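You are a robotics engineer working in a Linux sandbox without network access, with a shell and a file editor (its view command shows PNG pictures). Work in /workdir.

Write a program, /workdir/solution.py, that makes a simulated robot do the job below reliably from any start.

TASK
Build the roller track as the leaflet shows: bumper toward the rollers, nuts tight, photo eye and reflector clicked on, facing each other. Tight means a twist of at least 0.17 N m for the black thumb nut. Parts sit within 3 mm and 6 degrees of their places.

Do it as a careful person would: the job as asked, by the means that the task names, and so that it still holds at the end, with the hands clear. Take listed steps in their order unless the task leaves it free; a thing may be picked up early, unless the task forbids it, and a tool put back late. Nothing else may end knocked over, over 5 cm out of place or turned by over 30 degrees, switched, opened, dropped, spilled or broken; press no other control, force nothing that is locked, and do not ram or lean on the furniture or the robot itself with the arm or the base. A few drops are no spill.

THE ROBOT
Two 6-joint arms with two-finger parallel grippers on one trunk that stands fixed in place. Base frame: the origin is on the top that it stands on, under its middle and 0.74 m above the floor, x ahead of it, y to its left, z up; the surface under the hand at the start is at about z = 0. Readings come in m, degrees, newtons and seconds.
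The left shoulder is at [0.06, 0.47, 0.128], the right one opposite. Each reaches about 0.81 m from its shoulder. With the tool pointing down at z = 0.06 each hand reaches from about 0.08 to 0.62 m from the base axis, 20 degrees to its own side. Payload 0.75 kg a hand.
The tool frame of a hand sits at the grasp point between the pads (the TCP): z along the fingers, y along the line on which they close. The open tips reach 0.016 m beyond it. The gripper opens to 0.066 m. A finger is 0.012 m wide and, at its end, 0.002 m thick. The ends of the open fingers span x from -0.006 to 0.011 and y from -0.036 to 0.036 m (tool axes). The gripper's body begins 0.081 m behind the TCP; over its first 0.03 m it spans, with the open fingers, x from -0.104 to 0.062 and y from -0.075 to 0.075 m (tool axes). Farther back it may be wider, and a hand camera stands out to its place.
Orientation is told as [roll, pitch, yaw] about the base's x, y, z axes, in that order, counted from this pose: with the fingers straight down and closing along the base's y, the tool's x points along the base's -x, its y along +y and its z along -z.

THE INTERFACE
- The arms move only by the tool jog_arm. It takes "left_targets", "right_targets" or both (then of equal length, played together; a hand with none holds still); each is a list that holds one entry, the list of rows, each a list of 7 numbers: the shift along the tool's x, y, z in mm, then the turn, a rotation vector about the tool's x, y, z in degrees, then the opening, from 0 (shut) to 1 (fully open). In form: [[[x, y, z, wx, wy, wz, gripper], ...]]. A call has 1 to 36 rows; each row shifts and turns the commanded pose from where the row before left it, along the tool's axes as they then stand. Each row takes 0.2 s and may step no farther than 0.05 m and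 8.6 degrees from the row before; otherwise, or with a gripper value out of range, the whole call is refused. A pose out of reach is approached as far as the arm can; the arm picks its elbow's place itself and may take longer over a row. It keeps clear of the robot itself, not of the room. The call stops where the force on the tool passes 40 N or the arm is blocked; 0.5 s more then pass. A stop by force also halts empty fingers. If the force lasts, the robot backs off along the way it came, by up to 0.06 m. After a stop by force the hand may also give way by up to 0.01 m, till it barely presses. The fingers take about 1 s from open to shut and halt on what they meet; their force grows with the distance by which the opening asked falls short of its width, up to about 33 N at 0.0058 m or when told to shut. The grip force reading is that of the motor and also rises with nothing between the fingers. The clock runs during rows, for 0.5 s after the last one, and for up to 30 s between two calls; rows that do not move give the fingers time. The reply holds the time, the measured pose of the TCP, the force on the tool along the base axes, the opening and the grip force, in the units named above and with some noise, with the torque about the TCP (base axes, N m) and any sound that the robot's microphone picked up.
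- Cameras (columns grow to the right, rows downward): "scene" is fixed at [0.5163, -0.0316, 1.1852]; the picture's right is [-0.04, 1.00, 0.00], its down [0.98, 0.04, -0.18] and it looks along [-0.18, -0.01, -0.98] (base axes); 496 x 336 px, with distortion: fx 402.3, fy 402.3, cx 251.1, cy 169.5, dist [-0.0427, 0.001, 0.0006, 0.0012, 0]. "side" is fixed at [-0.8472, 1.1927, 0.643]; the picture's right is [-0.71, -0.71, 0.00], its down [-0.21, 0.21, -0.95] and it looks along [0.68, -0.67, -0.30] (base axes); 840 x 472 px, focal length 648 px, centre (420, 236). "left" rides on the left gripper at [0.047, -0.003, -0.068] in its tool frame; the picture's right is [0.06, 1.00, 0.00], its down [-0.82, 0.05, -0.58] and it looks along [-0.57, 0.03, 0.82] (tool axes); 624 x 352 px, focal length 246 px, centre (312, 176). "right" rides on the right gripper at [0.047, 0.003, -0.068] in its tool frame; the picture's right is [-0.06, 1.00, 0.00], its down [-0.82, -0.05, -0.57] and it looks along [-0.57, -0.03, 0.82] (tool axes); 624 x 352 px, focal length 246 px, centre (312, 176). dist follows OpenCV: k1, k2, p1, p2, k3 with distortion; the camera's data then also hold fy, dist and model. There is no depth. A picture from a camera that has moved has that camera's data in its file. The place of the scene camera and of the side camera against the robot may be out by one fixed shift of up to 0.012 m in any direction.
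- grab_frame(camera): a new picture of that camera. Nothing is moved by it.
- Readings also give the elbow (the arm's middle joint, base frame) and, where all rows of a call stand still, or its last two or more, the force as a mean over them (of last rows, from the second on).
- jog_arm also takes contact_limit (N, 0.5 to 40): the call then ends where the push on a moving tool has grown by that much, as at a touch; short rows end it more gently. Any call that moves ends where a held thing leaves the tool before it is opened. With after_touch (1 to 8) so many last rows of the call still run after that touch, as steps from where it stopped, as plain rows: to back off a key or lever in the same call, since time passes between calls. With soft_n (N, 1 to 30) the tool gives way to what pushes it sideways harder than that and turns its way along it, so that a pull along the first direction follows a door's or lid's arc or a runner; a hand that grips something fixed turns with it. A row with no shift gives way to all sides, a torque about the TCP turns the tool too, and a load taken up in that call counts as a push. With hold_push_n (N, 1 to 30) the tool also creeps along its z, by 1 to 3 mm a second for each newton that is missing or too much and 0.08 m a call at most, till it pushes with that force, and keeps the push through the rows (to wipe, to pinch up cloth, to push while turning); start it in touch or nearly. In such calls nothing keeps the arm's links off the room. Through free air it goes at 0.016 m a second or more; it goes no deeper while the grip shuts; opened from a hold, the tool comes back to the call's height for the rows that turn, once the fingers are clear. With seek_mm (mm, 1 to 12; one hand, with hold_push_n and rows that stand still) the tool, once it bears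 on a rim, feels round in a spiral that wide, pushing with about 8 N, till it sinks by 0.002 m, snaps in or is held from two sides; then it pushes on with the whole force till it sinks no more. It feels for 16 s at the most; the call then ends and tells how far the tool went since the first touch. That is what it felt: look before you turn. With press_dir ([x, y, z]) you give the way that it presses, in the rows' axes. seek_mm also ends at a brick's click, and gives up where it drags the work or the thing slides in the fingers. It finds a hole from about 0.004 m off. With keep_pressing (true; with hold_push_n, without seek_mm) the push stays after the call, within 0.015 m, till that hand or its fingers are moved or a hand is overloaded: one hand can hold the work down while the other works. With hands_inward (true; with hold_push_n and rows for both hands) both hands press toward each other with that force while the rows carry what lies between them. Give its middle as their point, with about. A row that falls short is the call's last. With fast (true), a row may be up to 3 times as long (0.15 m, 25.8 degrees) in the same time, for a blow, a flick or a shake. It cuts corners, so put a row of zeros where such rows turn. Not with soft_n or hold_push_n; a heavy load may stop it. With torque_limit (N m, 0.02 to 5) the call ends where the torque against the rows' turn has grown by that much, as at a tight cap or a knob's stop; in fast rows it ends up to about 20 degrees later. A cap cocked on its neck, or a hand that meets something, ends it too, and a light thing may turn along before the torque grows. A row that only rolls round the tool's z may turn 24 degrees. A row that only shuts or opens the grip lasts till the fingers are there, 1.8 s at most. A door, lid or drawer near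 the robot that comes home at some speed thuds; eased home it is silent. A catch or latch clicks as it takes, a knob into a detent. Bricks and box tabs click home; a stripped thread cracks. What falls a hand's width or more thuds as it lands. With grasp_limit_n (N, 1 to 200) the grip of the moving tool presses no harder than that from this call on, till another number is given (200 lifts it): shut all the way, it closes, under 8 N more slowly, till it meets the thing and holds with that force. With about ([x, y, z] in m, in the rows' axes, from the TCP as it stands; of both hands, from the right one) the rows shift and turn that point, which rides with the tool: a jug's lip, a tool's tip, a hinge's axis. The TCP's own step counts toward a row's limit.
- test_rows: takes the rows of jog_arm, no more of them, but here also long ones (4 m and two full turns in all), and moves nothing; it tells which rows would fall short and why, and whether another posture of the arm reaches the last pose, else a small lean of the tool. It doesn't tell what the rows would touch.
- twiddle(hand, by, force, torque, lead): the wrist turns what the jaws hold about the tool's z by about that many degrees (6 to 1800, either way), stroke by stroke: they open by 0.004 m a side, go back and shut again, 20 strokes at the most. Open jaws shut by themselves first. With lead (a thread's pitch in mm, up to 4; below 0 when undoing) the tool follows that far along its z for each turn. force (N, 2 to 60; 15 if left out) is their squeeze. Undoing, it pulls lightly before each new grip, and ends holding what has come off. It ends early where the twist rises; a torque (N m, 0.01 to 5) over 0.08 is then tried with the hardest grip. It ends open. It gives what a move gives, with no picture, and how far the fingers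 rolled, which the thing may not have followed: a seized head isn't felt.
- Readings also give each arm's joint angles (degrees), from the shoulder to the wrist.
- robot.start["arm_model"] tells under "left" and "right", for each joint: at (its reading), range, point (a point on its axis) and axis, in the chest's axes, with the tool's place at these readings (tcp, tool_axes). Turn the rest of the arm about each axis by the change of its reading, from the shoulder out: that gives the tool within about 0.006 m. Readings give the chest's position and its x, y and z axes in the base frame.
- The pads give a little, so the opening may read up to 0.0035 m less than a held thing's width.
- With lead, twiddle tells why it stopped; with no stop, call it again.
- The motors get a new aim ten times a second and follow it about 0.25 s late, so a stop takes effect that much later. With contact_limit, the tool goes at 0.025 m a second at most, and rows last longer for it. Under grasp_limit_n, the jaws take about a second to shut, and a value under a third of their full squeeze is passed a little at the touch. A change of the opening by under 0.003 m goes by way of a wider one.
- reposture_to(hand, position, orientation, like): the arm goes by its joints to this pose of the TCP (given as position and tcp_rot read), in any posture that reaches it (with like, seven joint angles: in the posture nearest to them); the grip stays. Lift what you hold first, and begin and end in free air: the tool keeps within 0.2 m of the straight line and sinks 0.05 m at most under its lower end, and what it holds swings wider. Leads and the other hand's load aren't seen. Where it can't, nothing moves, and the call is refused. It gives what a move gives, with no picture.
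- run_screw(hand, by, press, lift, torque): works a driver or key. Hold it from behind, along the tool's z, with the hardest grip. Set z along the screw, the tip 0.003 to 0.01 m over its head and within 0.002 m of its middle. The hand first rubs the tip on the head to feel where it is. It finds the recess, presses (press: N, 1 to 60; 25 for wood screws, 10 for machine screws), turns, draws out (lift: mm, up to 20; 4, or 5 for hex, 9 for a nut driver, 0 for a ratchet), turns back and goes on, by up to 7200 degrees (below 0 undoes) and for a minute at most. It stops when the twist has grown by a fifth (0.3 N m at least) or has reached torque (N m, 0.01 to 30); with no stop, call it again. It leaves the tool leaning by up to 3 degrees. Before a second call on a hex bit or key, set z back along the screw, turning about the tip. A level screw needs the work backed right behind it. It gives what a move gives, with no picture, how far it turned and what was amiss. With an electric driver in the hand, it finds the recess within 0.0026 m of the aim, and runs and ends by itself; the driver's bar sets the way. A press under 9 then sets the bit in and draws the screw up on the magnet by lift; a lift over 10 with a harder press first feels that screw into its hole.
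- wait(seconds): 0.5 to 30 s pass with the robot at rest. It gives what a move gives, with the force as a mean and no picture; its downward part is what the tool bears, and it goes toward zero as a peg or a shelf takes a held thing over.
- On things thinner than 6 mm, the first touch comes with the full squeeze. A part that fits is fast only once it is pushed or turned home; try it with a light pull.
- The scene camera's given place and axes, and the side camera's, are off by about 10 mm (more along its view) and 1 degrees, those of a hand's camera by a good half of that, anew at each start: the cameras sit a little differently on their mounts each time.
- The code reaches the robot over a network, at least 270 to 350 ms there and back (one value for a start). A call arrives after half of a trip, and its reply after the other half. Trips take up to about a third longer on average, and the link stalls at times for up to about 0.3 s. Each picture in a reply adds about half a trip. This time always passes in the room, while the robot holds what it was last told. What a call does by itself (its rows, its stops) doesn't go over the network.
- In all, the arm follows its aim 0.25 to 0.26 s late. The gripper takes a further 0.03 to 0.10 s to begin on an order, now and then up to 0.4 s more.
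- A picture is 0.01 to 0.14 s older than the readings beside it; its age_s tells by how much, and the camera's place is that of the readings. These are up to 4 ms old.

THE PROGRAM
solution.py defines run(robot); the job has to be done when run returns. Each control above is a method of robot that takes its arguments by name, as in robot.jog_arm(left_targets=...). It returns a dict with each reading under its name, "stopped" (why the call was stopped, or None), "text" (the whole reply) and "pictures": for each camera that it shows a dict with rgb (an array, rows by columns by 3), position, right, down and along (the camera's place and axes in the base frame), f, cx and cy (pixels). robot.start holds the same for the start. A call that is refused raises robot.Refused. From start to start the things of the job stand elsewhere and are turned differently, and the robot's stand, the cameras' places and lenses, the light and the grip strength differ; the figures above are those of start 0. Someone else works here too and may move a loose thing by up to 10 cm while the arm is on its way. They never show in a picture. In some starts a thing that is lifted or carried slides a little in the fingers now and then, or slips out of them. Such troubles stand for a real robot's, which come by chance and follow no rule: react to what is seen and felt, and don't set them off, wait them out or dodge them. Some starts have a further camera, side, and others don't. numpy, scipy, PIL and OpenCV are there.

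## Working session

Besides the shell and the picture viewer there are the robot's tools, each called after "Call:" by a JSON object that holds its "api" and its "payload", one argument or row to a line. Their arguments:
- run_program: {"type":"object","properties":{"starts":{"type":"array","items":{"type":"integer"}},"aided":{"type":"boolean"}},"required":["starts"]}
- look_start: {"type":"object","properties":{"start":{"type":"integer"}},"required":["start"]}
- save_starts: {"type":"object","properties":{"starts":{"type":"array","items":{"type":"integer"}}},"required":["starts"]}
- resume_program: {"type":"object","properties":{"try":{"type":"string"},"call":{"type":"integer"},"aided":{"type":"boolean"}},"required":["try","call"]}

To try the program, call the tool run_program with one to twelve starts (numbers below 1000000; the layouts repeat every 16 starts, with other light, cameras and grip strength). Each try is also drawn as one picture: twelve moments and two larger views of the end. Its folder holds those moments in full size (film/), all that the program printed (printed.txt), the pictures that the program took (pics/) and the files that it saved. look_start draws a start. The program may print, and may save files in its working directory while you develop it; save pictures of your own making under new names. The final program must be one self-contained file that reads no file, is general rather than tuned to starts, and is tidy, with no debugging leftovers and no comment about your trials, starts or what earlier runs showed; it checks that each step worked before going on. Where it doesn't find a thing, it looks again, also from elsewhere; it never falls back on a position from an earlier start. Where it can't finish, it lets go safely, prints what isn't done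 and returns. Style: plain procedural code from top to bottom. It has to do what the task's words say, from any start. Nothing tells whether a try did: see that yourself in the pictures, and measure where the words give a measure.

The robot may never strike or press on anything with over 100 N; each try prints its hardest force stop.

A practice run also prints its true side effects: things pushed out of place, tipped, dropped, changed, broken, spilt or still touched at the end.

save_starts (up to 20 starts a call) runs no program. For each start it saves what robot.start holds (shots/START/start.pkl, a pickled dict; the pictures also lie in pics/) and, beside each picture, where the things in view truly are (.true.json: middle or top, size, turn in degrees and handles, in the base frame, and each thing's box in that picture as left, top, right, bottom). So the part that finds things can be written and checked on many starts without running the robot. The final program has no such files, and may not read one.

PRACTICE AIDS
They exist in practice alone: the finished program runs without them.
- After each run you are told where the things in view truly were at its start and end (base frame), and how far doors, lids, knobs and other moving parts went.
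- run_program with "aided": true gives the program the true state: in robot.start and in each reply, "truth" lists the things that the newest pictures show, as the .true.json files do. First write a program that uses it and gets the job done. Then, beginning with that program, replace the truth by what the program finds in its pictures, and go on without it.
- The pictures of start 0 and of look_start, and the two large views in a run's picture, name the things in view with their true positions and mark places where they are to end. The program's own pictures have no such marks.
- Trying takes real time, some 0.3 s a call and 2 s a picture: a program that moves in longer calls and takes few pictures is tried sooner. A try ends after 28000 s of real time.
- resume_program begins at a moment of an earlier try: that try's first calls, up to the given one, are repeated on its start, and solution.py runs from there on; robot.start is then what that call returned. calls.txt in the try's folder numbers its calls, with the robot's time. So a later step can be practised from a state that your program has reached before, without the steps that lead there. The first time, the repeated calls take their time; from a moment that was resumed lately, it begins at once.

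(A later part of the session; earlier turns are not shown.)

View /workdir/v/a.png

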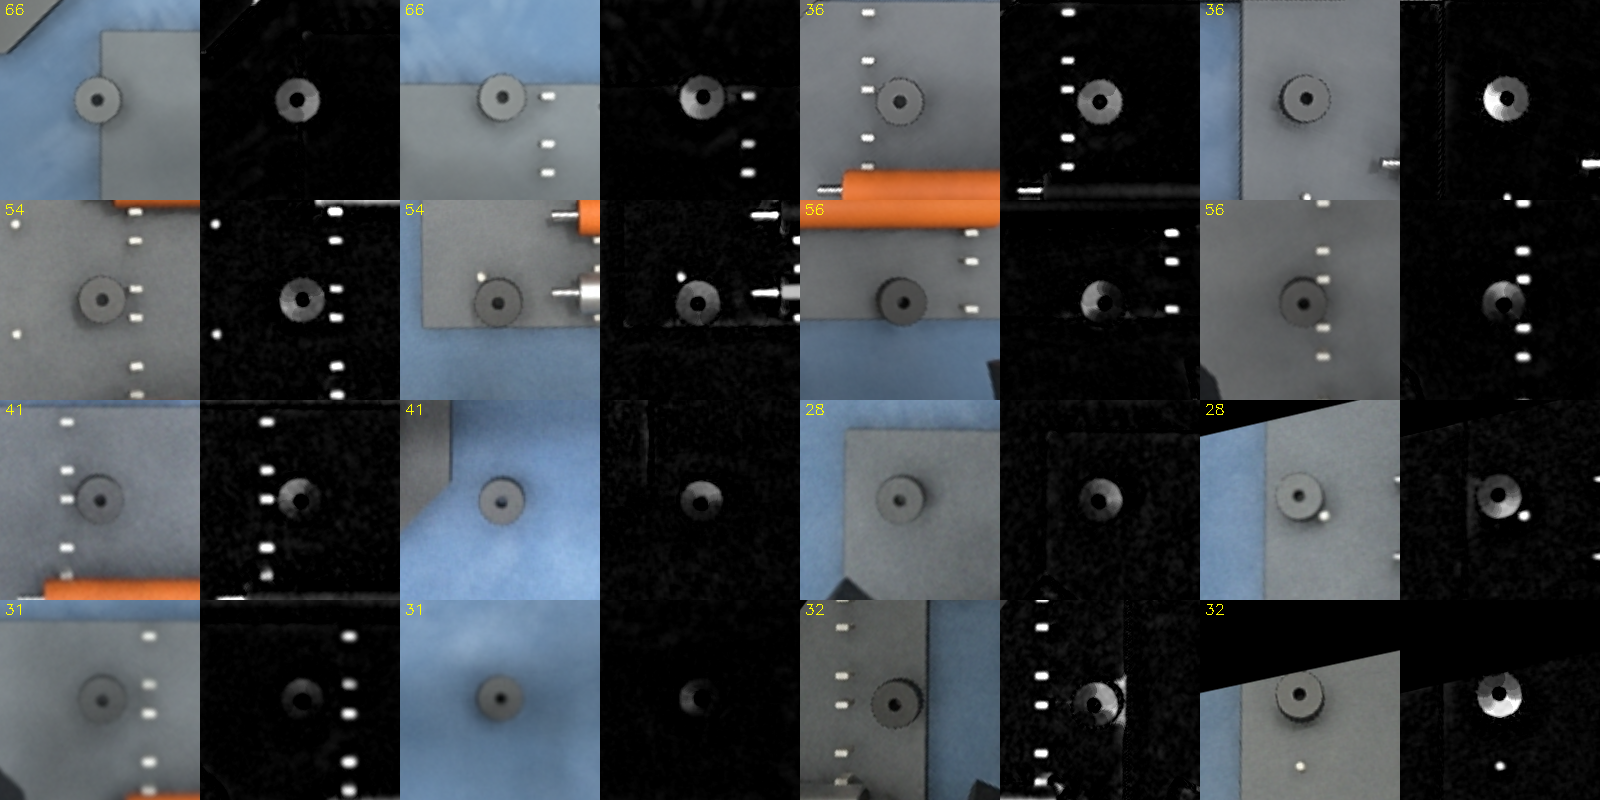

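```bash
cd /workdir && wc -l src/*.py dev/*.py tools/*.py
```

```text
   168 src/a_geo.py
    54 src/b_shapes.py
   227 src/c_see.py
   210 src/d_arm.py
   272 src/e_plan.py
    88 src/f_move.py
   371 src/g_find.py
   380 src/h_work.py
    25 dev/bed.py
     7 dev/det.py
    43 dev/e1.py
    10 dev/e10.py
    28 dev/e11.py
    28 dev/e12.py
    30 dev/e13.py
    16 dev/e14.py
    16 dev/e2.py
    16 dev/e3.py
    17 dev/e4.py
    16 dev/e5.py
    33 dev/e6.py
    17 dev/e7.py
    13 dev/e8.py
    28 dev/e9.py
    45 dev/fing.py
     6 dev/full.py
    70 dev/hook.py
    17 dev/inhand.py
    24 dev/kin.py
    25 dev/kin2.py
    33 dev/kin3.py
    17 dev/leaf.py
    14 dev/leaf2.py
    45 dev/mock.py
    23 dev/mos.py
    18 dev/nutfit.py
    48 dev/parts.py
    12 dev/peg.py
    20 dev/plan1.py
     5 dev/plan2.py
    13 dev/pv.py
    13 dev/small.py
    28 dev/start.py
    15 dev/stopfit.py
    14 dev/sv.py
     9 dev/tru.py
    49 dev/x0.py
    81 tools/dv.py
    12 tools/grid.py
     5 tools/mk.py
    11 tools/plot.py
    10 tools/sheet.py
    15 tools/show.py
    14 tools/smoke.py
     2 tools/sub.py
     8 tools/tr.py
     6 tools/up.py
  2840 total
```

```bash
cd /workdir && cat src/a_geo.py src/b_shapes.py
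```

```text
"""Builds the roller track: strips, rollers, end stop, guide rails, nuts, photo eye and reflector.

Lengths are in mm and poses are 4 x 4 matrices. The readings of the arms are degrees off, so every
grip and every fit is aimed by matching the edges of a model of the part to a hand camera's picture.
"""
import functools

import cv2
import numpy as np
from scipy.spatial import ConvexHull
from scipy.spatial.transform import Rotation

cv2.setNumThreads(1)
X, Y, Z = np.eye(3)


# ---------------------------------------------------------------- poses

def pose(shift=(0, 0, 0), turn=(0, 0, 0)):
    """Pose from a shift and a rotation vector in degrees."""
    T = np.eye(4)
    T[:3, :3] = cv2.Rodrigues(np.radians(np.array(turn, float)))[0]
    T[:3, 3] = shift
    return T


def step(v):
    return pose(v[:3], v[3:])


def unstep(T):
    return np.r_[T[:3, 3], np.degrees(Rotation.from_matrix(T[:3, :3]).as_rotvec())]


def frame(x, z, origin):
    """Pose with the given z axis, and with its x axis as near to x as can be."""
    z = unit(z)
    y = unit(np.cross(z, x))
    T = np.eye(4)
    T[:3] = np.c_[np.cross(y, z), y, z, origin]
    return T


def inv(T):
    return np.linalg.inv(T)


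def adjoint(T):
    """Takes small steps from the frame of T to the frame that T is given in."""
    R = T[:3, :3]
    return np.block([[R, np.radians(np.cross(T[:3, 3], R.T).T)], [0 * R, R]])


def carry(T, points):
    return np.asarray(points, float) @ T[:3, :3].T + T[:3, 3]


def norm(v):
    return np.sqrt(np.einsum('...i,...i', v, v))


def unit(v):
    return np.asarray(v, float) / (norm(v)[..., None] + 1e-12)


def angle(a, b):
    return np.degrees(np.arccos(np.clip(unit(a) @ unit(b), -1, 1)))


def heading(v):
    return np.degrees(np.arctan2(v[1], v[0]))


def shifted(T, by):
    return pose(by) @ T


def turned(T, turn, about):
    return pose(about, turn) @ pose(-np.asarray(about, float)) @ T


def spin(axis, degrees):
    return pose(turn=np.asarray(axis) * degrees)


def loose(T, about, mm, degrees):
    """A spread for track: likely shifts along and turns about the axes of the frame that T is given in."""
    sizes = np.diag(np.r_[np.ones(3) * mm, np.ones(3) * degrees])
    return adjoint(inv(T) @ pose(carry(T, about))) @ sizes


# ---------------------------------------------------------------- shapes
# A shape holds points on its edges (place, tangent and the normals of the two faces that meet there),
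# tubes, whose outline depends on the view, and convex solids, which hide what lies behind them.

def solid(corners):
    """Its first point is its middle, and the second the corner farthest from there."""
    middle = np.mean(corners, axis=0)
    corners = np.array([middle, *sorted(corners, key=lambda corner: -norm(corner - middle))])
    planes = np.unique(ConvexHull(corners).equations.round(4), axis=0)
    return dict(edges=[], tubes=[], solids=[(corners, planes)])


def edge(a, b, n1, n2, gap=2.0):
    a, b = np.array(a, float), np.array(b, float)
    count = max(1, int(norm(b - a) / gap + 0.37))
    places = a + np.outer((np.arange(count) + 0.5) / count, b - a)
    return dict(edges=[np.c_[places, np.tile(np.r_[unit(b - a), n1, n2], (count, 1))]], tubes=[], solids=[])


def join(*shapes):
    return {key: [item for shape in shapes for item in shape[key]] for key in ('edges', 'tubes', 'solids')}


def moved(shape, T):
    R = T[:3, :3]
    return dict(edges=[np.c_[carry(T, e[:, :3]), (e[:, 3:].reshape(-1, 3) @ R.T).reshape(-1, 9)] for e in shape['edges']],
                tubes=[(carry(T, a), carry(T, b), r) for a, b, r in shape['tubes']],
                solids=[(carry(T, corners), planes @ inv(T)) for corners, planes in shape['solids']])


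def prism(profile, y0, y1, foot=True):
    """Edges of a profile, given counterclockwise in x and z, drawn out along y."""
    points = [np.array([x, 0.0, z]) for x, z in profile]
    sides = list(zip(points, points[1:] + points[:1]))
    normals = [unit(np.cross(Y, b - a)) for a, b in sides]
    pieces = []
    for i, (a, b) in enumerate(sides):
        if foot or normals[i][2] > -0.9:
            pieces += [edge(a + y * Y, b + y * Y, normals[i], side * Y) for y, side in ((y0, -1), (y1, 1))]
        if foot or min(normals[i][2], normals[i - 1][2]) > -0.9:
            pieces.append(edge(a + y0 * Y, a + y1 * Y, normals[i], normals[i - 1]))
    return join(*pieces)


def block(xs, ys, zs):
    return solid([(x, y, z) for x in xs for y in ys for z in zs])


def box(xs, ys, zs, foot=True):
    (x0, x1), (y0, y1), (z0, z1) = sorted(xs), sorted(ys), sorted(zs)
    return join(prism([(x0, z0), (x1, z0), (x1, z1), (x0, z1)], y0, y1, foot), block(xs, ys, zs))


def ring(x, y, z, radius, up=1, outer=1):
    turn = np.linspace(0, 2 * np.pi, int(8 + 3.3 * radius), endpoint=False)
    out = np.c_[np.cos(turn), np.sin(turn), 0 * turn]
    points = np.c_[[x, y, z] + radius * out, np.cross(Z, out), np.tile(up * Z, (len(out), 1)), out if outer else 0 * out]
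    return dict(edges=[points], tubes=[], solids=[])


def cylinder(x, y, radius, z0, z1, foot=True):
    turn = np.linspace(0, 2 * np.pi, 12, endpoint=False)
    body = solid([(x + radius * np.cos(t), y + radius * np.sin(t), z) for t in turn for z in (z0, z1)])
    body['tubes'] = [(np.array([x, y, z0], float), np.array([x, y, z1], float), radius)]
    return join(body, ring(x, y, z1, radius), *([ring(x, y, z0, radius, -1)] if foot else []))


def cloud(shape, gap=3.0):
    """Points on the surfaces of a shape's solids."""
    points = []
    for corners, _ in shape['solids']:
        for a, b, c in corners[ConvexHull(corners).simplices]:
            count = int(max(norm(b - a), norm(c - a), norm(c - b)) / gap) + 1
            u, v = np.mgrid[:count + 1, :count + 1].reshape(2, -1, 1) / count
            points.append((a + u * (b - a) + v * (c - a))[(u + v)[:, 0] < 1.001])
    points = np.vstack(points)
    return points[np.unique((points * 1.3 / gap).round(), axis=0, return_index=True)[1]]


def fingers(opening):
    """The fingers and the gripper's front in the tool's frame."""
    blade = [(8.4, 0, 16), (-1.2, 0, 16), (8.4, 1.9, 16), (-1.2, 1.9, 16), (-32, 8.6, -68), (-32, 38, -68),
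             (19.5, 25.6, -38.8), (18.5, 5.6, -38.8), (19.5, 38, -68), (18.5, 8.6, -68)]
    root = [(x, y, z) for x, z in ((15, -37), (22, -44), (26, -49), (27.5, -54), (27, -75), (15, -75)) for y in (6, 36)]
    return join(*(solid([(x, side * (opening / 2 + y), z) for x, y, z in part]) for part in (blade, root) for side in (-1, 1)))


def finger_edges(opening):
    lines = [((8.4, 0, 16), (-1.2, 0, 16), 0.8), ((-1.2, 0, 16), (-25.7, 6.8, -50.8), 2), ((8.4, 1.9, 16), (19.5, 25.6, -38.8), 2)]
    return join(*(edge(*[(x, side * (opening / 2 + y), z) for x, y, z in (a, b)], X, -Z, gap) for a, b, gap in lines for side in (-1, 1)))


def bed_shape():
    """The origin lies on the table amid the four studs, and x points to the end stop."""
    pieces = [box((-150, 176.7), (-75.3, 75.3), (0.3, 9.4))]
    for side in (-1, 1):
        post = [(151, 59), (158.3, 59), (158.3, 68.7), (165.5, 68.7), (165.5, 59), (172.8, 59), (172.8, 74.8), (151, 74.8)]
        pieces += [box((-142.4, 142.4), (58 * side, 72 * side), (9.4, 18.1), False),
                   box((28, 56), (75.3 * side, 109 * side), (0.3, 9)),
                   cylinder(42, 97 * side, 7, 9, 36.7), cylinder(42, 97 * side, 3.75, 36.7, 45.5),
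                   cylinder(-105, 65 * side, 2.7, 18, 66), cylinder(105, 65 * side, 2.7, 18, 66),
                   moved(prism([(x, y * side) for x, y in post[::side]], -42, -9.4), pose(turn=(-90, 0, 0))),
                   block((151, 158.3), (59 * side, 74.8 * side), (9, 42)), block((165.5, 172.8), (59 * side, 74.8 * side), (9, 42)),
                   block((158.3, 165.5), (68.7 * side, 74.8 * side), (9, 42))]
    return join(*pieces)


def strip_shape():
    notches = 35 * (np.arange(8) - 3.5)
    profile = [(-142.5, 0), (142.5, 0), (142.5, 20)]
    for x in notches[::-1]:
        profile += [(x + 5.5, 20), (x + 3.7, 18), (x + 3.7, 9), (x - 3.7, 9), (x - 3.7, 18), (x - 5.5, 20)]
    teeth = zip(np.r_[-142.5, notches + 3.7], np.r_[notches - 3.7, 142.5])
    return join(prism(profile + [(-142.5, 20)], -7, 7), block((-142.5, 142.5), (-7, 7), (0, 9)),
                *(solid([(x, y, z) for x, z in ((a, 9), (b, 9), (a, 18), (b, 18), (a + 1.8, 20), (b - 1.8, 20)) for y in (-7, 7)]) for a, b in teeth),
                *(ring(x, 0, z, 3.3, up, 0) for x in (-105, 105) for z, up in ((0, -1), (20, 1))))


ALONG_X = pose(turn=(0, 90, 0))
BED = bed_shape()
STRIP = strip_shape()
RAIL = join(box((-142.5, 142.5), (-7, 7), (0, 12)), *(ring(x, 0, z, 3.3, up, 0) for x in (-105, 105) for z, up in ((0, -1), (12, 1))))
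ROLLER = join(moved(cylinder(0, 0, 10, -54, 54), ALONG_X), *(moved(cylinder(0, 0, 3, 54, 69, False), pose(turn=(0, a, 0))) for a in (90, -90)))
STOP = join(box((-68, 68), (-3, 3), (0, 52)), box((-40, 40), (3, 9), (33.2, 47)))
NUT = join(cylinder(0, 0, 11.3, 4, 12.8), ring(0, 0, 12.8, 3.2, 1, 0), cylinder(0, 0, 8.7, 0, 4), ring(0, 0, 0, 3.2, -1, 0))
SOCKET = ring(0, 0, 0, 4.2, -1, 0)
EYE = join(box((-9.6, 9.6), (-12.7, 12.7), (0, 33.5)), SOCKET, moved(cylinder(0, 0, 6.7, 9.6, 13), pose((0, 0, 24.4)) @ ALONG_X))
REFLECTOR = join(box((-7.6, 7.6), (-14.6, 14.6), (0, 35.4)), SOCKET, box((7.6, 9.5), (-13.6, 13.6), (12.9, 35.2)))
LEAFLET = moved(box((0, 1.5), (-210, 210), (0, 300)), pose(turn=(0, 32, 0)))
BODY = join(block((-30, 30), (-79, 79), (-115, -74)), block((-35, 35), (-40, 40), (-215, -115)), block((30, 64), (-16, 16), (-112, -58)),
            solid([(x, y, z) for x, z in ((-30, -100), (-100, -82), (-135, -115), (-135, -160), (-30, -160)) for y in (-28, 28)]))
```

```bash
cd /workdir && cat src/c_see.py src/d_arm.py
```

```text
# ---------------------------------------------------------------- matching shapes to pictures

def prepare(raw):
    """A picture without distortion, with its camera's pose as read and its edge strengths."""
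    rgb = np.ascontiguousarray(raw['rgb'])
    f, centre = raw['f'], np.array([raw['cx'], raw['cy']]) - 0.5
    if 'dist' in raw:
        given = np.array([[f, 0, centre[0]], [0, raw['fy'], centre[1]], [0, 0, 1]])
        rgb = cv2.undistort(rgb, given, np.array(raw['dist'], float), None, np.array([[f, 0, centre[0]], [0, f, centre[1]], [0, 0, 1]]))
    tone = cv2.GaussianBlur(np.sqrt(rgb.astype(np.float32) + 4), (0, 0), 0.6)
    du, dv = (cv2.Sobel(tone, cv2.CV_32F, a, 1 - a, ksize=3, scale=1 / 8) for a in (1, 0))
    grain = max(0.02, float(np.median(norm(du))))
    read = frame(np.array(raw['right'], float), np.array(raw['along'], float), np.array(raw['position']) * 1000)
    du, dv = du / grain, dv / grain
    return dict(rgb=rgb, f=f, centre=centre, read=read, pose=read, ridges=ridges(du, dv), du=(32 * du).astype(np.int16), dv=(32 * dv).astype(np.int16))


def project(pic, points):
    """Pixels of points given in the camera's frame."""
    return pic['centre'] + pic['f'] * points[..., :2] / np.maximum(points[..., 2:], 1)


def sample(image, pixels):
    count = pixels.size // 2
    padded = np.zeros((count // 100 + 1, 100, 2), np.float32)
    padded.reshape(-1, 2)[:count] = pixels.reshape(-1, 2)
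    values = cv2.remap(image, padded, None, cv2.INTER_LINEAR).reshape(-1, *image.shape[2:])
    return values[:count].reshape(pixels.shape[:-1] + image.shape[2:])


def hidden(eye, points, solids, margin=0.0):
    """Which points lie behind or in one of the solids, as seen from the eye."""
    rays = points - eye
    length = norm(rays)
    rays = rays / length[:, None]
    out = np.zeros(len(points), bool)
    middles, farthest = np.reshape([corners[:2] for corners, _ in solids], (-1, 2, 3)).transpose(1, 0, 2) - eye
    passing = (middles @ rays.T) ** 2 > (norm(middles) ** 2 - (norm(farthest - middles) + 3) ** 2)[:, None]
    for k in np.flatnonzero(passing.any(1)):
        planes, near = solids[k][1], np.flatnonzero(passing[k] & ~out)
        slope = planes[:, :3] @ rays[near].T + 1e-9
        cross = -(planes[:, :3] @ eye + planes[:, 3] - margin)[:, None] / slope
        enter = np.where(slope < 0, cross, 0).max(0)
        leave = np.where(slope > 0, cross, np.inf).min(0)
        out[near] = enter < np.minimum(leave, length[near])
    return out


def outline(pic, shape, T, others=(), gap=2.5):
    """Points and tangents, in the shape's frame, of the edges that the picture shows when the shape is at T."""
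    view = inv(pic['pose']) @ T
    eye = inv(view)[:3, 3]
    edges = np.vstack(shape['edges'])
    sight = unit(eye - edges[:, :3])
    facing = np.maximum((sight * edges[:, 6:9]).sum(1), (sight * edges[:, 9:]).sum(1))
    found = [edges[(facing > 0.03) & (np.abs((sight * edges[:, 3:6]).sum(1)) < 0.97), :6]]
    for a, b, radius in shape['tubes']:
        axis = unit(b - a)
        out = eye - a - axis * ((eye - a) @ axis)
        if norm(out) > 2 * radius:
            near = radius / norm(out)
            for side in (-1, 1):
                rim = radius * (near * unit(out) + side * np.sqrt(1 - near ** 2) * np.cross(axis, unit(out)))
                found.append(edge(a + rim, b + rim, Z, Z)['edges'][0][:, :6])
    found = np.vstack(found)
    seen = carry(view, found[:, :3])
    pixels = project(pic, seen)
    ahead = project(pic, seen + found[:, 3:] @ view[:3, :3].T) - pixels
    keep = (seen[:, 2] > 20) & (pixels > 3).all(1) & (pixels < np.array(pic['rgb'].shape[1::-1]) - 4).all(1)
    spacing = norm(ahead) * 2 / gap
    keep &= (np.arange(len(found)) * 0.618) % 1 < spacing
    found = found[keep]
    points = carry(T, found[:, :3])
    eye = pic['pose'][:3, 3]
    keep = ~hidden(eye, points, moved(dict(shape, edges=[], tubes=[]), T)['solids'] + list(others), -0.3)
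    keep &= ~hidden(np.zeros(3), carry(inv(pic['pose']), points), pic.get('fingers', ()), pic.get('margin', 0.6))
    return found[keep]


def linearise(pic, T, found):
    """Pixels and normals of edge points, and how the pixels move with a small step of the shape in its own frame."""
    view = inv(pic['pose']) @ T
    R = view[:3, :3]
    seen = carry(view, found[:, :3])
    pixels = project(pic, seen)
    lens = np.zeros((len(seen), 2, 3))
    lens[:, 0, 0] = lens[:, 1, 1] = 1
    lens[:, :, 2] = -seen[:, :2] / seen[:, 2:]
    lens = (lens * (pic['f'] / seen[:, 2])[:, None, None]) @ R
    tangent = unit(np.einsum('nij,nj->ni', lens, found[:, 3:]))
    moves = np.concatenate([lens, np.radians(np.cross(found[:, None, :3], lens))], 2)
    return pixels, tangent[:, ::-1] * [1, -1], moves


def ridges(du, dv):
    """The pixels that lie on edges: column, row, exact place as a complex number, and direction of the normal."""
    uu, uv, vv = (cv2.GaussianBlur(np.einsum('ijk,ijk->ij', a, b), (3, 3), 0) for a, b in ((du, du), (du, dv), (dv, dv)))
    strength = np.sqrt(np.einsum('ijk,ijk->ij', du, du) + np.einsum('ijk,ijk->ij', dv, dv))
    v, u = np.nonzero(strength > 4)
    turn, top = 0.5 * np.arctan2(2 * uv[v, u], uu[v, u] - vv[v, u]), strength[v, u]
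    before, after = (sample(strength, np.c_[u + k * np.cos(turn), v + k * np.sin(turn)]) for k in (-1, 1))
    exact = u + 1j * v + np.exp(1j * turn) * 0.5 * (before - after) / np.minimum(before - 2 * top + after, -1e-6)
    return [column[(top >= before) & (top > after)] for column in (u, v, exact.astype(np.complex64), turn)]


def edge_field(pic, low, high, directions):
    """For each of these twelfths of a half turn, and each pixel in a window: the nearest edge pixel that has such a normal."""
    u, v, exact, turn = pic['ridges']
    inside = (u >= low[0]) & (u < high[0]) & (v >= low[1]) & (v < high[1])
    u, v, exact, turn = u[inside] - low[0], v[inside] - low[1], exact[inside] - complex(*low), turn[inside]
    field = np.full((len(directions), high[1] - low[1], high[0] - low[0]), -1e3, np.complex64)
    for layer, k in zip(field, directions):
        mine = np.cos(2 * (turn - k * np.pi / 12)) > 0.83
        if mine.any():
            blank = np.ones(layer.shape, np.uint8)
            blank[v[mine], u[mine]] = 0
            layer[:] = exact[mine][cv2.distanceTransformWithLabels(blank, cv2.DIST_L2, 3, labelType=cv2.DIST_LABEL_PIXEL)[1] - 1]
    return field


def telling(normals, moves, spread):
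    """Weights that let the few points which alone fix some direction count as much as the many on long edges."""
    J = np.einsum('ni,nij->nj', normals, moves) @ spread
    share = np.ones(len(J))
    for _ in range(3):
        share = np.sqrt(share * ((J @ np.linalg.inv((J.T * share) @ J / len(J) + 0.3 * np.eye(J.shape[1]))) * J).sum(1) + 1e-9)
        share = np.minimum(share / share.mean(), 4)
    return share / share.mean()


def search(pic, pixels, normals, moves, spread, tries):
    """Likely steps of the shape, best first: many random steps within the spread are each drawn to the nearest edges."""
    share = telling(normals, moves, spread).cumsum()
    pick = np.searchsorted(share, (np.arange(150) + 0.5) / 150 * share[-1])
    pixels, normals, moves = pixels[pick], normals[pick] @ [1, 1j], moves[pick] @ spread
    low, high = np.clip([(pixels - 3 * norm(moves)).min(0) - 8, (pixels + 3 * norm(moves)).max(0) + 8], 0, pic['rgb'].shape[1::-1]).astype(int)
    directions, layer = np.unique((np.angle(normals) * 12 / np.pi).round() % 12, return_inverse=True)
    field = edge_field(pic, low, high, directions)
    height, width = field.shape[1:]
    layer = layer * height * width
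    moves = (moves[:, 0] + 1j * moves[:, 1]).astype(np.complex64)
    pixels, normals = ((pixels - low) @ [1, 1j]).astype(np.complex64), normals.astype(np.complex64).conj()
    J = (moves * normals[:, None]).real
    free = J.shape[1]
    pairs = (J[:, :, None] * J[:, None, :]).reshape(len(J), -1)
    wide = float(np.sqrt((J ** 2).sum(1).mean()))
    steps = np.random.default_rng(0).normal(size=(int(np.clip(40 * wide, 60, 900)), free)).astype(np.float32) * 1.2
    steps[0] = 0
    for soft in (5, 4, 3, 3, 2, 2, 1.5, 1.5, 1, 1, 1):
        soft = min(soft, max(1, 0.6 * wide))
        at = pixels + steps @ moves.T
        way = field.ravel()[layer + (at.imag + 0.5).astype(int).clip(0, height - 1) * width + (at.real + 0.5).astype(int).clip(0, width - 1)] - at
        near = 1 / (1 + (way.real ** 2 + way.imag ** 2) / (2 * soft * soft))
        merit = near.mean(1) - 0.003 * (steps ** 2).sum(1)
        order = np.argsort(-merit)[:max(60, int(0.75 * len(steps)))]
        steps, trust, way = steps[order], near[order] ** 2 / (soft * soft), (way[order] * normals).real
        told = (trust @ pairs).reshape(-1, free, free) + np.eye(free, dtype=np.float32)
        steps = steps + np.float32(1.3) * np.linalg.solve(told, ((trust * way) @ J - steps)[..., None])[..., 0]
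    chosen = steps[:1]
    for candidate in steps:
        if len(chosen) < tries and np.abs((chosen - candidate) @ J.T).max(1).min() > 1.5:
            chosen = np.vstack([chosen, candidate])
    return chosen @ spread.T


def nearest_edges(pic, pixels, normals, reach):
    """For each point, the way along its normal to the most likely edge, and how clear that edge is."""
    ways = np.arange(-reach - 1, reach + 1.1, 0.5)
    line = pixels[:, None] + normals[:, None] * ways[:, None]
    du, dv = sample(pic['du'], line) / 32, sample(pic['dv'], line) / 32
    nu, nv = normals[:, 0, None, None], normals[:, 1, None, None]
    across, along = norm(du * nu + dv * nv), norm(du * nv - dv * nu)
    clear = across ** 2 / (across ** 2 + 25) * (across ** 2 / (across ** 2 + along ** 2 + 1e-6)) ** 3
    peak = (across[:, 2:-2] >= across[:, 1:-3]) & (across[:, 2:-2] > across[:, 3:-1])
    best = (peak * clear[:, 2:-2] * np.exp(-(ways[2:-2] / reach) ** 2 * 1.5)).argmax(1) + 2
    rows = np.arange(len(best))
    before, top, after = (across[rows, best + k] for k in (-2, 0, 2))
    way = ways[best] + np.clip(0.5 * (before - after) / np.minimum(before - 2 * top + after, -1e-6), -0.5, 0.5)
    return way, clear[rows, best] * peak[rows, best - 2]


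def settle(pic, T, found, origin, spread):
    """Refines a pose on the nearest edges. Gives it with the share of its outline that shows, and what the picture tells."""
    weight = np.linalg.inv(spread @ spread.T + 1e-6 * np.eye(6))
    for reach in (2.5, 2, 1.5):
        pixels, normals, moves = linearise(pic, T, found)
        way, clear = nearest_edges(pic, pixels, normals, reach)
        J = np.einsum('ni,nij->nj', normals, moves)
        off, change = unstep(inv(origin) @ T), np.zeros(6)
        for _ in range(3):
            trust = clear / (1 + ((way - J @ change) / (0.4 * reach)) ** 2) ** 2 * min(1, 150 / len(J))
            told = (J.T * trust) @ J
            change = np.linalg.solve(told + weight, (J.T * trust) @ way - weight @ off)
        T = T @ step(change)
    off = off + change
    match = float(np.mean(telling(normals, moves, spread) * clear * np.exp(-((way - J @ change) / 0.9) ** 2)))
    seen = off + np.linalg.solve(told + 1e-6 * np.eye(6), (J.T * trust) @ (way - J @ change))
    return dict(pose=T, match=match, merit=match - 0.003 * off @ weight @ off, told=told, seen=seen, count=len(found))


def track(pic, shape, T, spread, others=(), tries=3, origin=None):
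    """Matches a shape to a picture, near the pose T. The columns of spread are the likely steps in the shape's frame."""
    best = dict(pose=T, match=0.0, merit=-1.0, told=np.zeros((6, 6)), seen=np.zeros(6), count=0)
    found = outline(pic, shape, T, others)
    if len(found) < 8:
        return best
    for start in search(pic, *linearise(pic, T, found), spread, tries):
        start = T @ step(start)
        shown = outline(pic, shape, start, others)
        if len(shown) >= 8:
            best = max(best, settle(pic, start, shown, *(origin or (T, spread))), key=lambda fit: fit['merit'])
    return best


def hunt(pic, shape, T, spread, others=()):
    """Like track, but starts from several poses where the spread covers many pixels."""
    found = outline(pic, shape, T, others)
    wide = np.sqrt(((linearise(pic, T, found)[2] @ spread) ** 2).sum((1, 2)).mean()) if len(found) else 0
    if wide < 12:
        return track(pic, shape, T, spread, others)
    starts = np.random.default_rng(1).normal(size=(min(int(wide / 3), 12), 6)) * 0.6
    starts[0] = 0
    fits = [track(pic, shape, T @ step(spread @ start), 0.6 * spread, others, 3, (T, spread)) for start in starts]
    best = max(fits, key=lambda fit: fit['merit'])
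    return max(best, track(pic, shape, best['pose'], spread * 5 / wide, others, 3, (T, spread)), key=lambda fit: fit['merit'])


# ---------------------------------------------------------------- the arms and what is known of them

HANDS = ('left', 'right')
SHOULDER = dict(left=np.array([60, 470, 128.0]), right=np.array([60, -470, 128.0]))
MOUNT = dict(left=frame([0.0597, 0.9982, 0], [-0.5735, 0.0342, 0.8185], [47.1, -2.86, -69.3]),
             right=frame([-0.0597, 0.9982, 0], [-0.5735, -0.0342, 0.8185], [46.8, 2.8, -67.9]))
SLACK = np.array([0.18, 0.64, 0.46, 0.13, 0.2, 0.18])   # friction lets each joint rest this many degrees from its aim
SHAKE = np.array([0.1, 0.17, 0.17, 0.12, 0.17, 0.17])   # and each move ends about this far off
SAG = np.array([0, 0.4, 0.2, 0, 0, 0])
LOCAL = np.array([0.4, 0.4, 0.4, 0.12, 0.12, 0.12])     # what offsets of the joints leave unexplained
ERRORS = dict(left=slice(0, 15), right=slice(15, 30))   # of each arm: six joint offsets, a shift of its base, a local error
arms = {}
world = {}


class Setback(Exception):
    """A step did not go as planned and has to be taken up again."""


def joints(hand, T):
    """Waist, shoulder, elbow and the three wrist joints, for one pose or many."""
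    wrist = T[..., :3, 3] - 199.8 * T[..., :3, 2] - SHOULDER[hand]
    waist = np.arctan2(wrist[..., 1], wrist[..., 0])
    bend = np.arccos(np.clip((norm(wrist) ** 2 - 306 ** 2 - 300 ** 2) / (2 * 306 * 300), -1, 1))
    lift = np.arctan2(norm(wrist[..., :2]), wrist[..., 2]) - np.arctan2(300 * np.sin(bend), 306 + 300 * np.cos(bend))
    across = np.stack([-np.sin(waist), np.cos(waist), 0 * waist], -1)
    forearm = np.stack([np.sin(lift + bend) * np.cos(waist), np.sin(lift + bend) * np.sin(waist), np.cos(lift + bend)], -1)
    R = np.stack([np.cross(across, forearm), across, forearm], -2) @ T[..., :3, :3]
    return np.degrees(np.stack([waist, lift, bend, np.arctan2(R[..., 1, 2], R[..., 0, 2]), np.arccos(np.clip(R[..., 2, 2], -1, 1)),
                                np.arctan2(R[..., 2, 1], -R[..., 2, 0])], -1))


def links(hand, angles):
    """The pose behind each joint's link. The last is the tool's."""
    poses = [pose(SHOULDER[hand])]
    for axis, turn, length in zip((Z, Y, Y, Z, Y, Z), angles, (0, 306, 300, 0, 0, 199.8)):
        poses.append(poses[-1] @ pose(turn=axis * turn) @ pose(length * Z))
    return poses


def true_pose(hand, read):
    error = world['errors'][ERRORS[hand]]
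    return shifted(links(hand, joints(hand, read) + error[:6])[-1], error[6:9]) @ step(error[9:])


def joints_for(hand, T):
    """The joint readings at which the tool truly is at T."""
    error = world['errors'][ERRORS[hand]]
    return joints(hand, shifted(T @ inv(step(error[9:])), -error[6:9])) - error[:6]


def tool(hand):
    return true_pose(hand, arms[hand]['read'])


def strain(hand, T):
    """Zero for an easy pose, growing toward the limits of the joints, and endless beyond them."""
    angles = joints_for(hand, T)
    left = np.minimum(angles - [-160, -85, 20, -100, 15, -168], [160, 78, 158, 100, 122, 168] - angles)
    return np.where(left.min(-1) < 0, np.inf, (np.maximum(0, 1 - left / [10, 10, 30, 40, 12, 30]) ** 2).sum(-1))


def note(reply):
    for hand in HANDS:
        if hand + '_position' in reply:
            read = pose(np.array(reply[hand + '_position']) * 1000)
            read[:3, :3] = Rotation.from_euler('xyz', reply[hand + '_tcp_rot'], degrees=True).as_matrix() * [-1, 1, -1]
            arms[hand].update(read=read, opening=reply[hand + '_opening'] * 1000, force=np.array(reply[hand + '_ft_force']))
    world['heard'] += ''.join(reply['text'].split('heard:')[1:])
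    return reply


def held(hand):
    return next((thing for thing in world['things'] if thing['on'] == hand), None)


def lose(thing, why):
    world['lost'] = middle(thing)
    world['things'] = [t for t in world['things'] if t is not thing]
    raise Setback(f"the {thing['kind']} {why}")


def play(hand, aims, grip=None, **options):
    """Sends the aims as rows. Gives the reply to the last call."""
    arm = arms[hand]
    arm['grip'] = arm['grip'] if grip is None else float(np.clip(grip / 66, 0, 1))
    for first in range(0, len(aims), 36):
        part = aims[first:first + 36]
        rows = [unstep(inv(a) @ b).round(4).tolist() + [arm['grip']] for a, b in zip([arm['aim']] + part, part)]
        reply = note(world['robot'].jog_arm(**{hand + '_targets': [rows]}, **options))
        arm['aim'] = part[-1]
        if reply['stopped']:
            lose_aim(hand)
            break
    for thing in filter(None, map(held, HANDS)):
        if arms[thing['on']]['opening'] < thing['width'] - 5:
            lose(thing, 'slipped out of the fingers')
    if reply['stopped'] and 'torque_limit' not in options:
        raise Setback(reply['stopped'])
    return reply


def lose_aim(hand):
    """After a stop, or a move that the robot steered itself, the aim is about where the tool is."""
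    arms[hand].update(aim=arms[hand]['read'], sag=0.5 * SAG, sag_doubt=SLACK ** 2)


def spaced(poses, mm, degrees):
    """Poses along the straight legs between the given ones, in steps no longer than these."""
    out = []
    for a, b in zip(poses, poses[1:]):
        leg = unstep(inv(a) @ b)
        count = int(max(norm(leg[:3]) / mm, norm(leg[3:]) / degrees)) + 1
        out += [a @ step(leg * (k + 1) / count) for k in range(count)]
    return out


def follow(hand, path, grip=None, mm=45.0, free=True, **options):
    """Moves the tool through true poses. Each joint's aim leads by what its friction takes, and makes up for its sag."""
    arm = arms[hand]
    first = at = joints(hand, arm['read'])
    lead, aims = np.zeros(6), [arm['aim']]
    for T in spaced([tool(hand)] + path, mm * 0.8, 6.5):
        wanted = joints_for(hand, T)
        lead = (lead + (wanted - at) * SLACK / SHAKE).clip(-SLACK, SLACK)
        at = wanted
        aims.append(links(hand, wanted + lead - arm['sag'])[-1])
    reply = play(hand, spaced(aims, 49, 8.5), grip, **options)
    if free and norm(arm['read'][:3, 3] - arm['aim'][:3, 3]) > 25:
        lose_aim(hand)
    elif free:
        doubt = arm['sag_doubt'] + SHAKE ** 2 * (0.06 + np.abs(at - first).max() / 15)
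        gain = doubt / (doubt + SHAKE ** 2)
        arm['sag'] = arm['sag'] + gain * (joints(hand, arm['read']) - at).clip(-2, 2)
        arm['sag_doubt'] = doubt * (1 - gain)
    return reply


def hold_at(hand, T, mm=0.6, high=2.0, tries=6, point=(0, 0, 0)):
    """Brings the tool to T, until a point of the tool is that near to its place, sideways and in height."""
    for _ in range(tries):
        off = (carry(tool(hand), np.reshape(point, (-1, 3))) - carry(T, np.reshape(point, (-1, 3))))
        if norm(off[:, :2]).max() < mm and np.abs(off[:, 2]).max() < high:
            return True
        follow(hand, [T])
    return False


def within_reach(hand, T):
    """The pose, drawn toward the shoulder as far as is needed."""
    wrist = T[:3, 3] - 199.8 * T[:3, 2] - SHOULDER[hand]
    out = norm(wrist[:2])
    return shifted(T, np.r_[wrist[:2] / out * min(0, np.sqrt(max(590 ** 2 - wrist[2] ** 2, 0)) - out), 0])


def look(hand):
    """A picture from a hand's camera, with the best guess of where it was taken."""
    arm, local = arms[hand], slice(ERRORS[hand].stop - 6, ERRORS[hand].stop)
    pic = prepare(world['robot'].grab_frame(camera=hand)['pictures'][hand])
    arm['read'] = pic['read'] @ inv(MOUNT[hand])
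    way = unstep(inv(arm['looked']) @ arm['read'])
    kept = np.ones(33)
    kept[local] = np.exp(-norm(way[:3]) / 150 - norm(way[3:]) / 40)
    world['errors'] = world['errors'] * kept
    world['doubt'] = world['doubt'] * np.outer(kept, kept)
    world['doubt'][local, local] += np.diag((1 - kept[local] ** 2) * LOCAL ** 2)
    arm['looked'] = arm['read']
    pic.update(hand=hand, pose=tool(hand) @ arm['mount'], fingers=moved(fingers(arm['opening']), inv(arm['mount']))['solids'])
    return pic


def find_mount(hand, pic):
    """Where the camera truly sits, from the fingers in its picture."""
    pic = dict(pic, pose=MOUNT[hand], fingers=())
    fits = [track(pic, finger_edges(arms[hand]['opening']), pose(z * Z), np.diag([4, 3, 3, 0.4, 0.4, 0.4])) for z in range(-15, 16, 5)]
    best = max(fits, key=lambda fit: fit['match'])
    arms[hand]['mount'] = inv(best['pose']) @ MOUNT[hand]
    return best['match']


def sight_bed(pic):
    """Matches the bed to a hand's picture, and learns from it where the bed is and how the arm's readings err."""
    hand, bed = pic['hand'], world['bed']
    angles = joints(hand, arms[hand]['read']) + world['errors'][ERRORS[hand]][:6]
    turns = [adjoint(T) @ np.r_[0, 0, 0, axis] for T, axis in zip(links(hand, angles), (Z, Y, Y, Z, Y, Z))]
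    H = np.zeros((6, 33))
    H[:, ERRORS[hand]] = -adjoint(inv(bed)) @ np.c_[np.transpose(turns), np.eye(6)[:, :3], adjoint(tool(hand))]
    H[[0, 1, 5], [30, 31, 32]] = 1
    spread = np.linalg.cholesky(H @ world['doubt'] @ H.T)
    fit = hunt(pic, built(), bed, 1.5 * spread, blocking(pic, [t for t in world['things'] if not part_of_frame(t)], False))
    if fit['match'] > 0.36:
        world['doubt'] = np.linalg.inv(np.linalg.inv(world['doubt']) + H.T @ fit['told'] @ H)
        change = world['doubt'] @ H.T @ fit['told'] @ fit['seen']
        world['errors'] = world['errors'] + np.r_[change[:30], 0, 0, 0]
        world['bed'] = bed @ pose((change[30], change[31], 0), change[32] * Z)
        pic['pose'] = tool(hand) @ arms[hand]['mount']
    return fit['match']


def begin(robot):
    arm_doubt = np.r_[1, 0.6, 0.6, 3, 2.2, 2.2, 6, 4, 1.5, LOCAL]
    world.update(robot=robot, things=[], bed=pose(-999 * Z), heard='', lost=None, misses=[], bare=False, surveys=-1, errors=np.zeros(33), doubt=np.diag(np.r_[arm_doubt, arm_doubt, 10, 10, 1.5] ** 2))
    for hand in HANDS:
        arms[hand] = dict(grip=1.0, mount=MOUNT[hand])
    note(robot.start)
    for hand in HANDS:
        lose_aim(hand)
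        arms[hand]['looked'] = arms[hand]['read']
```

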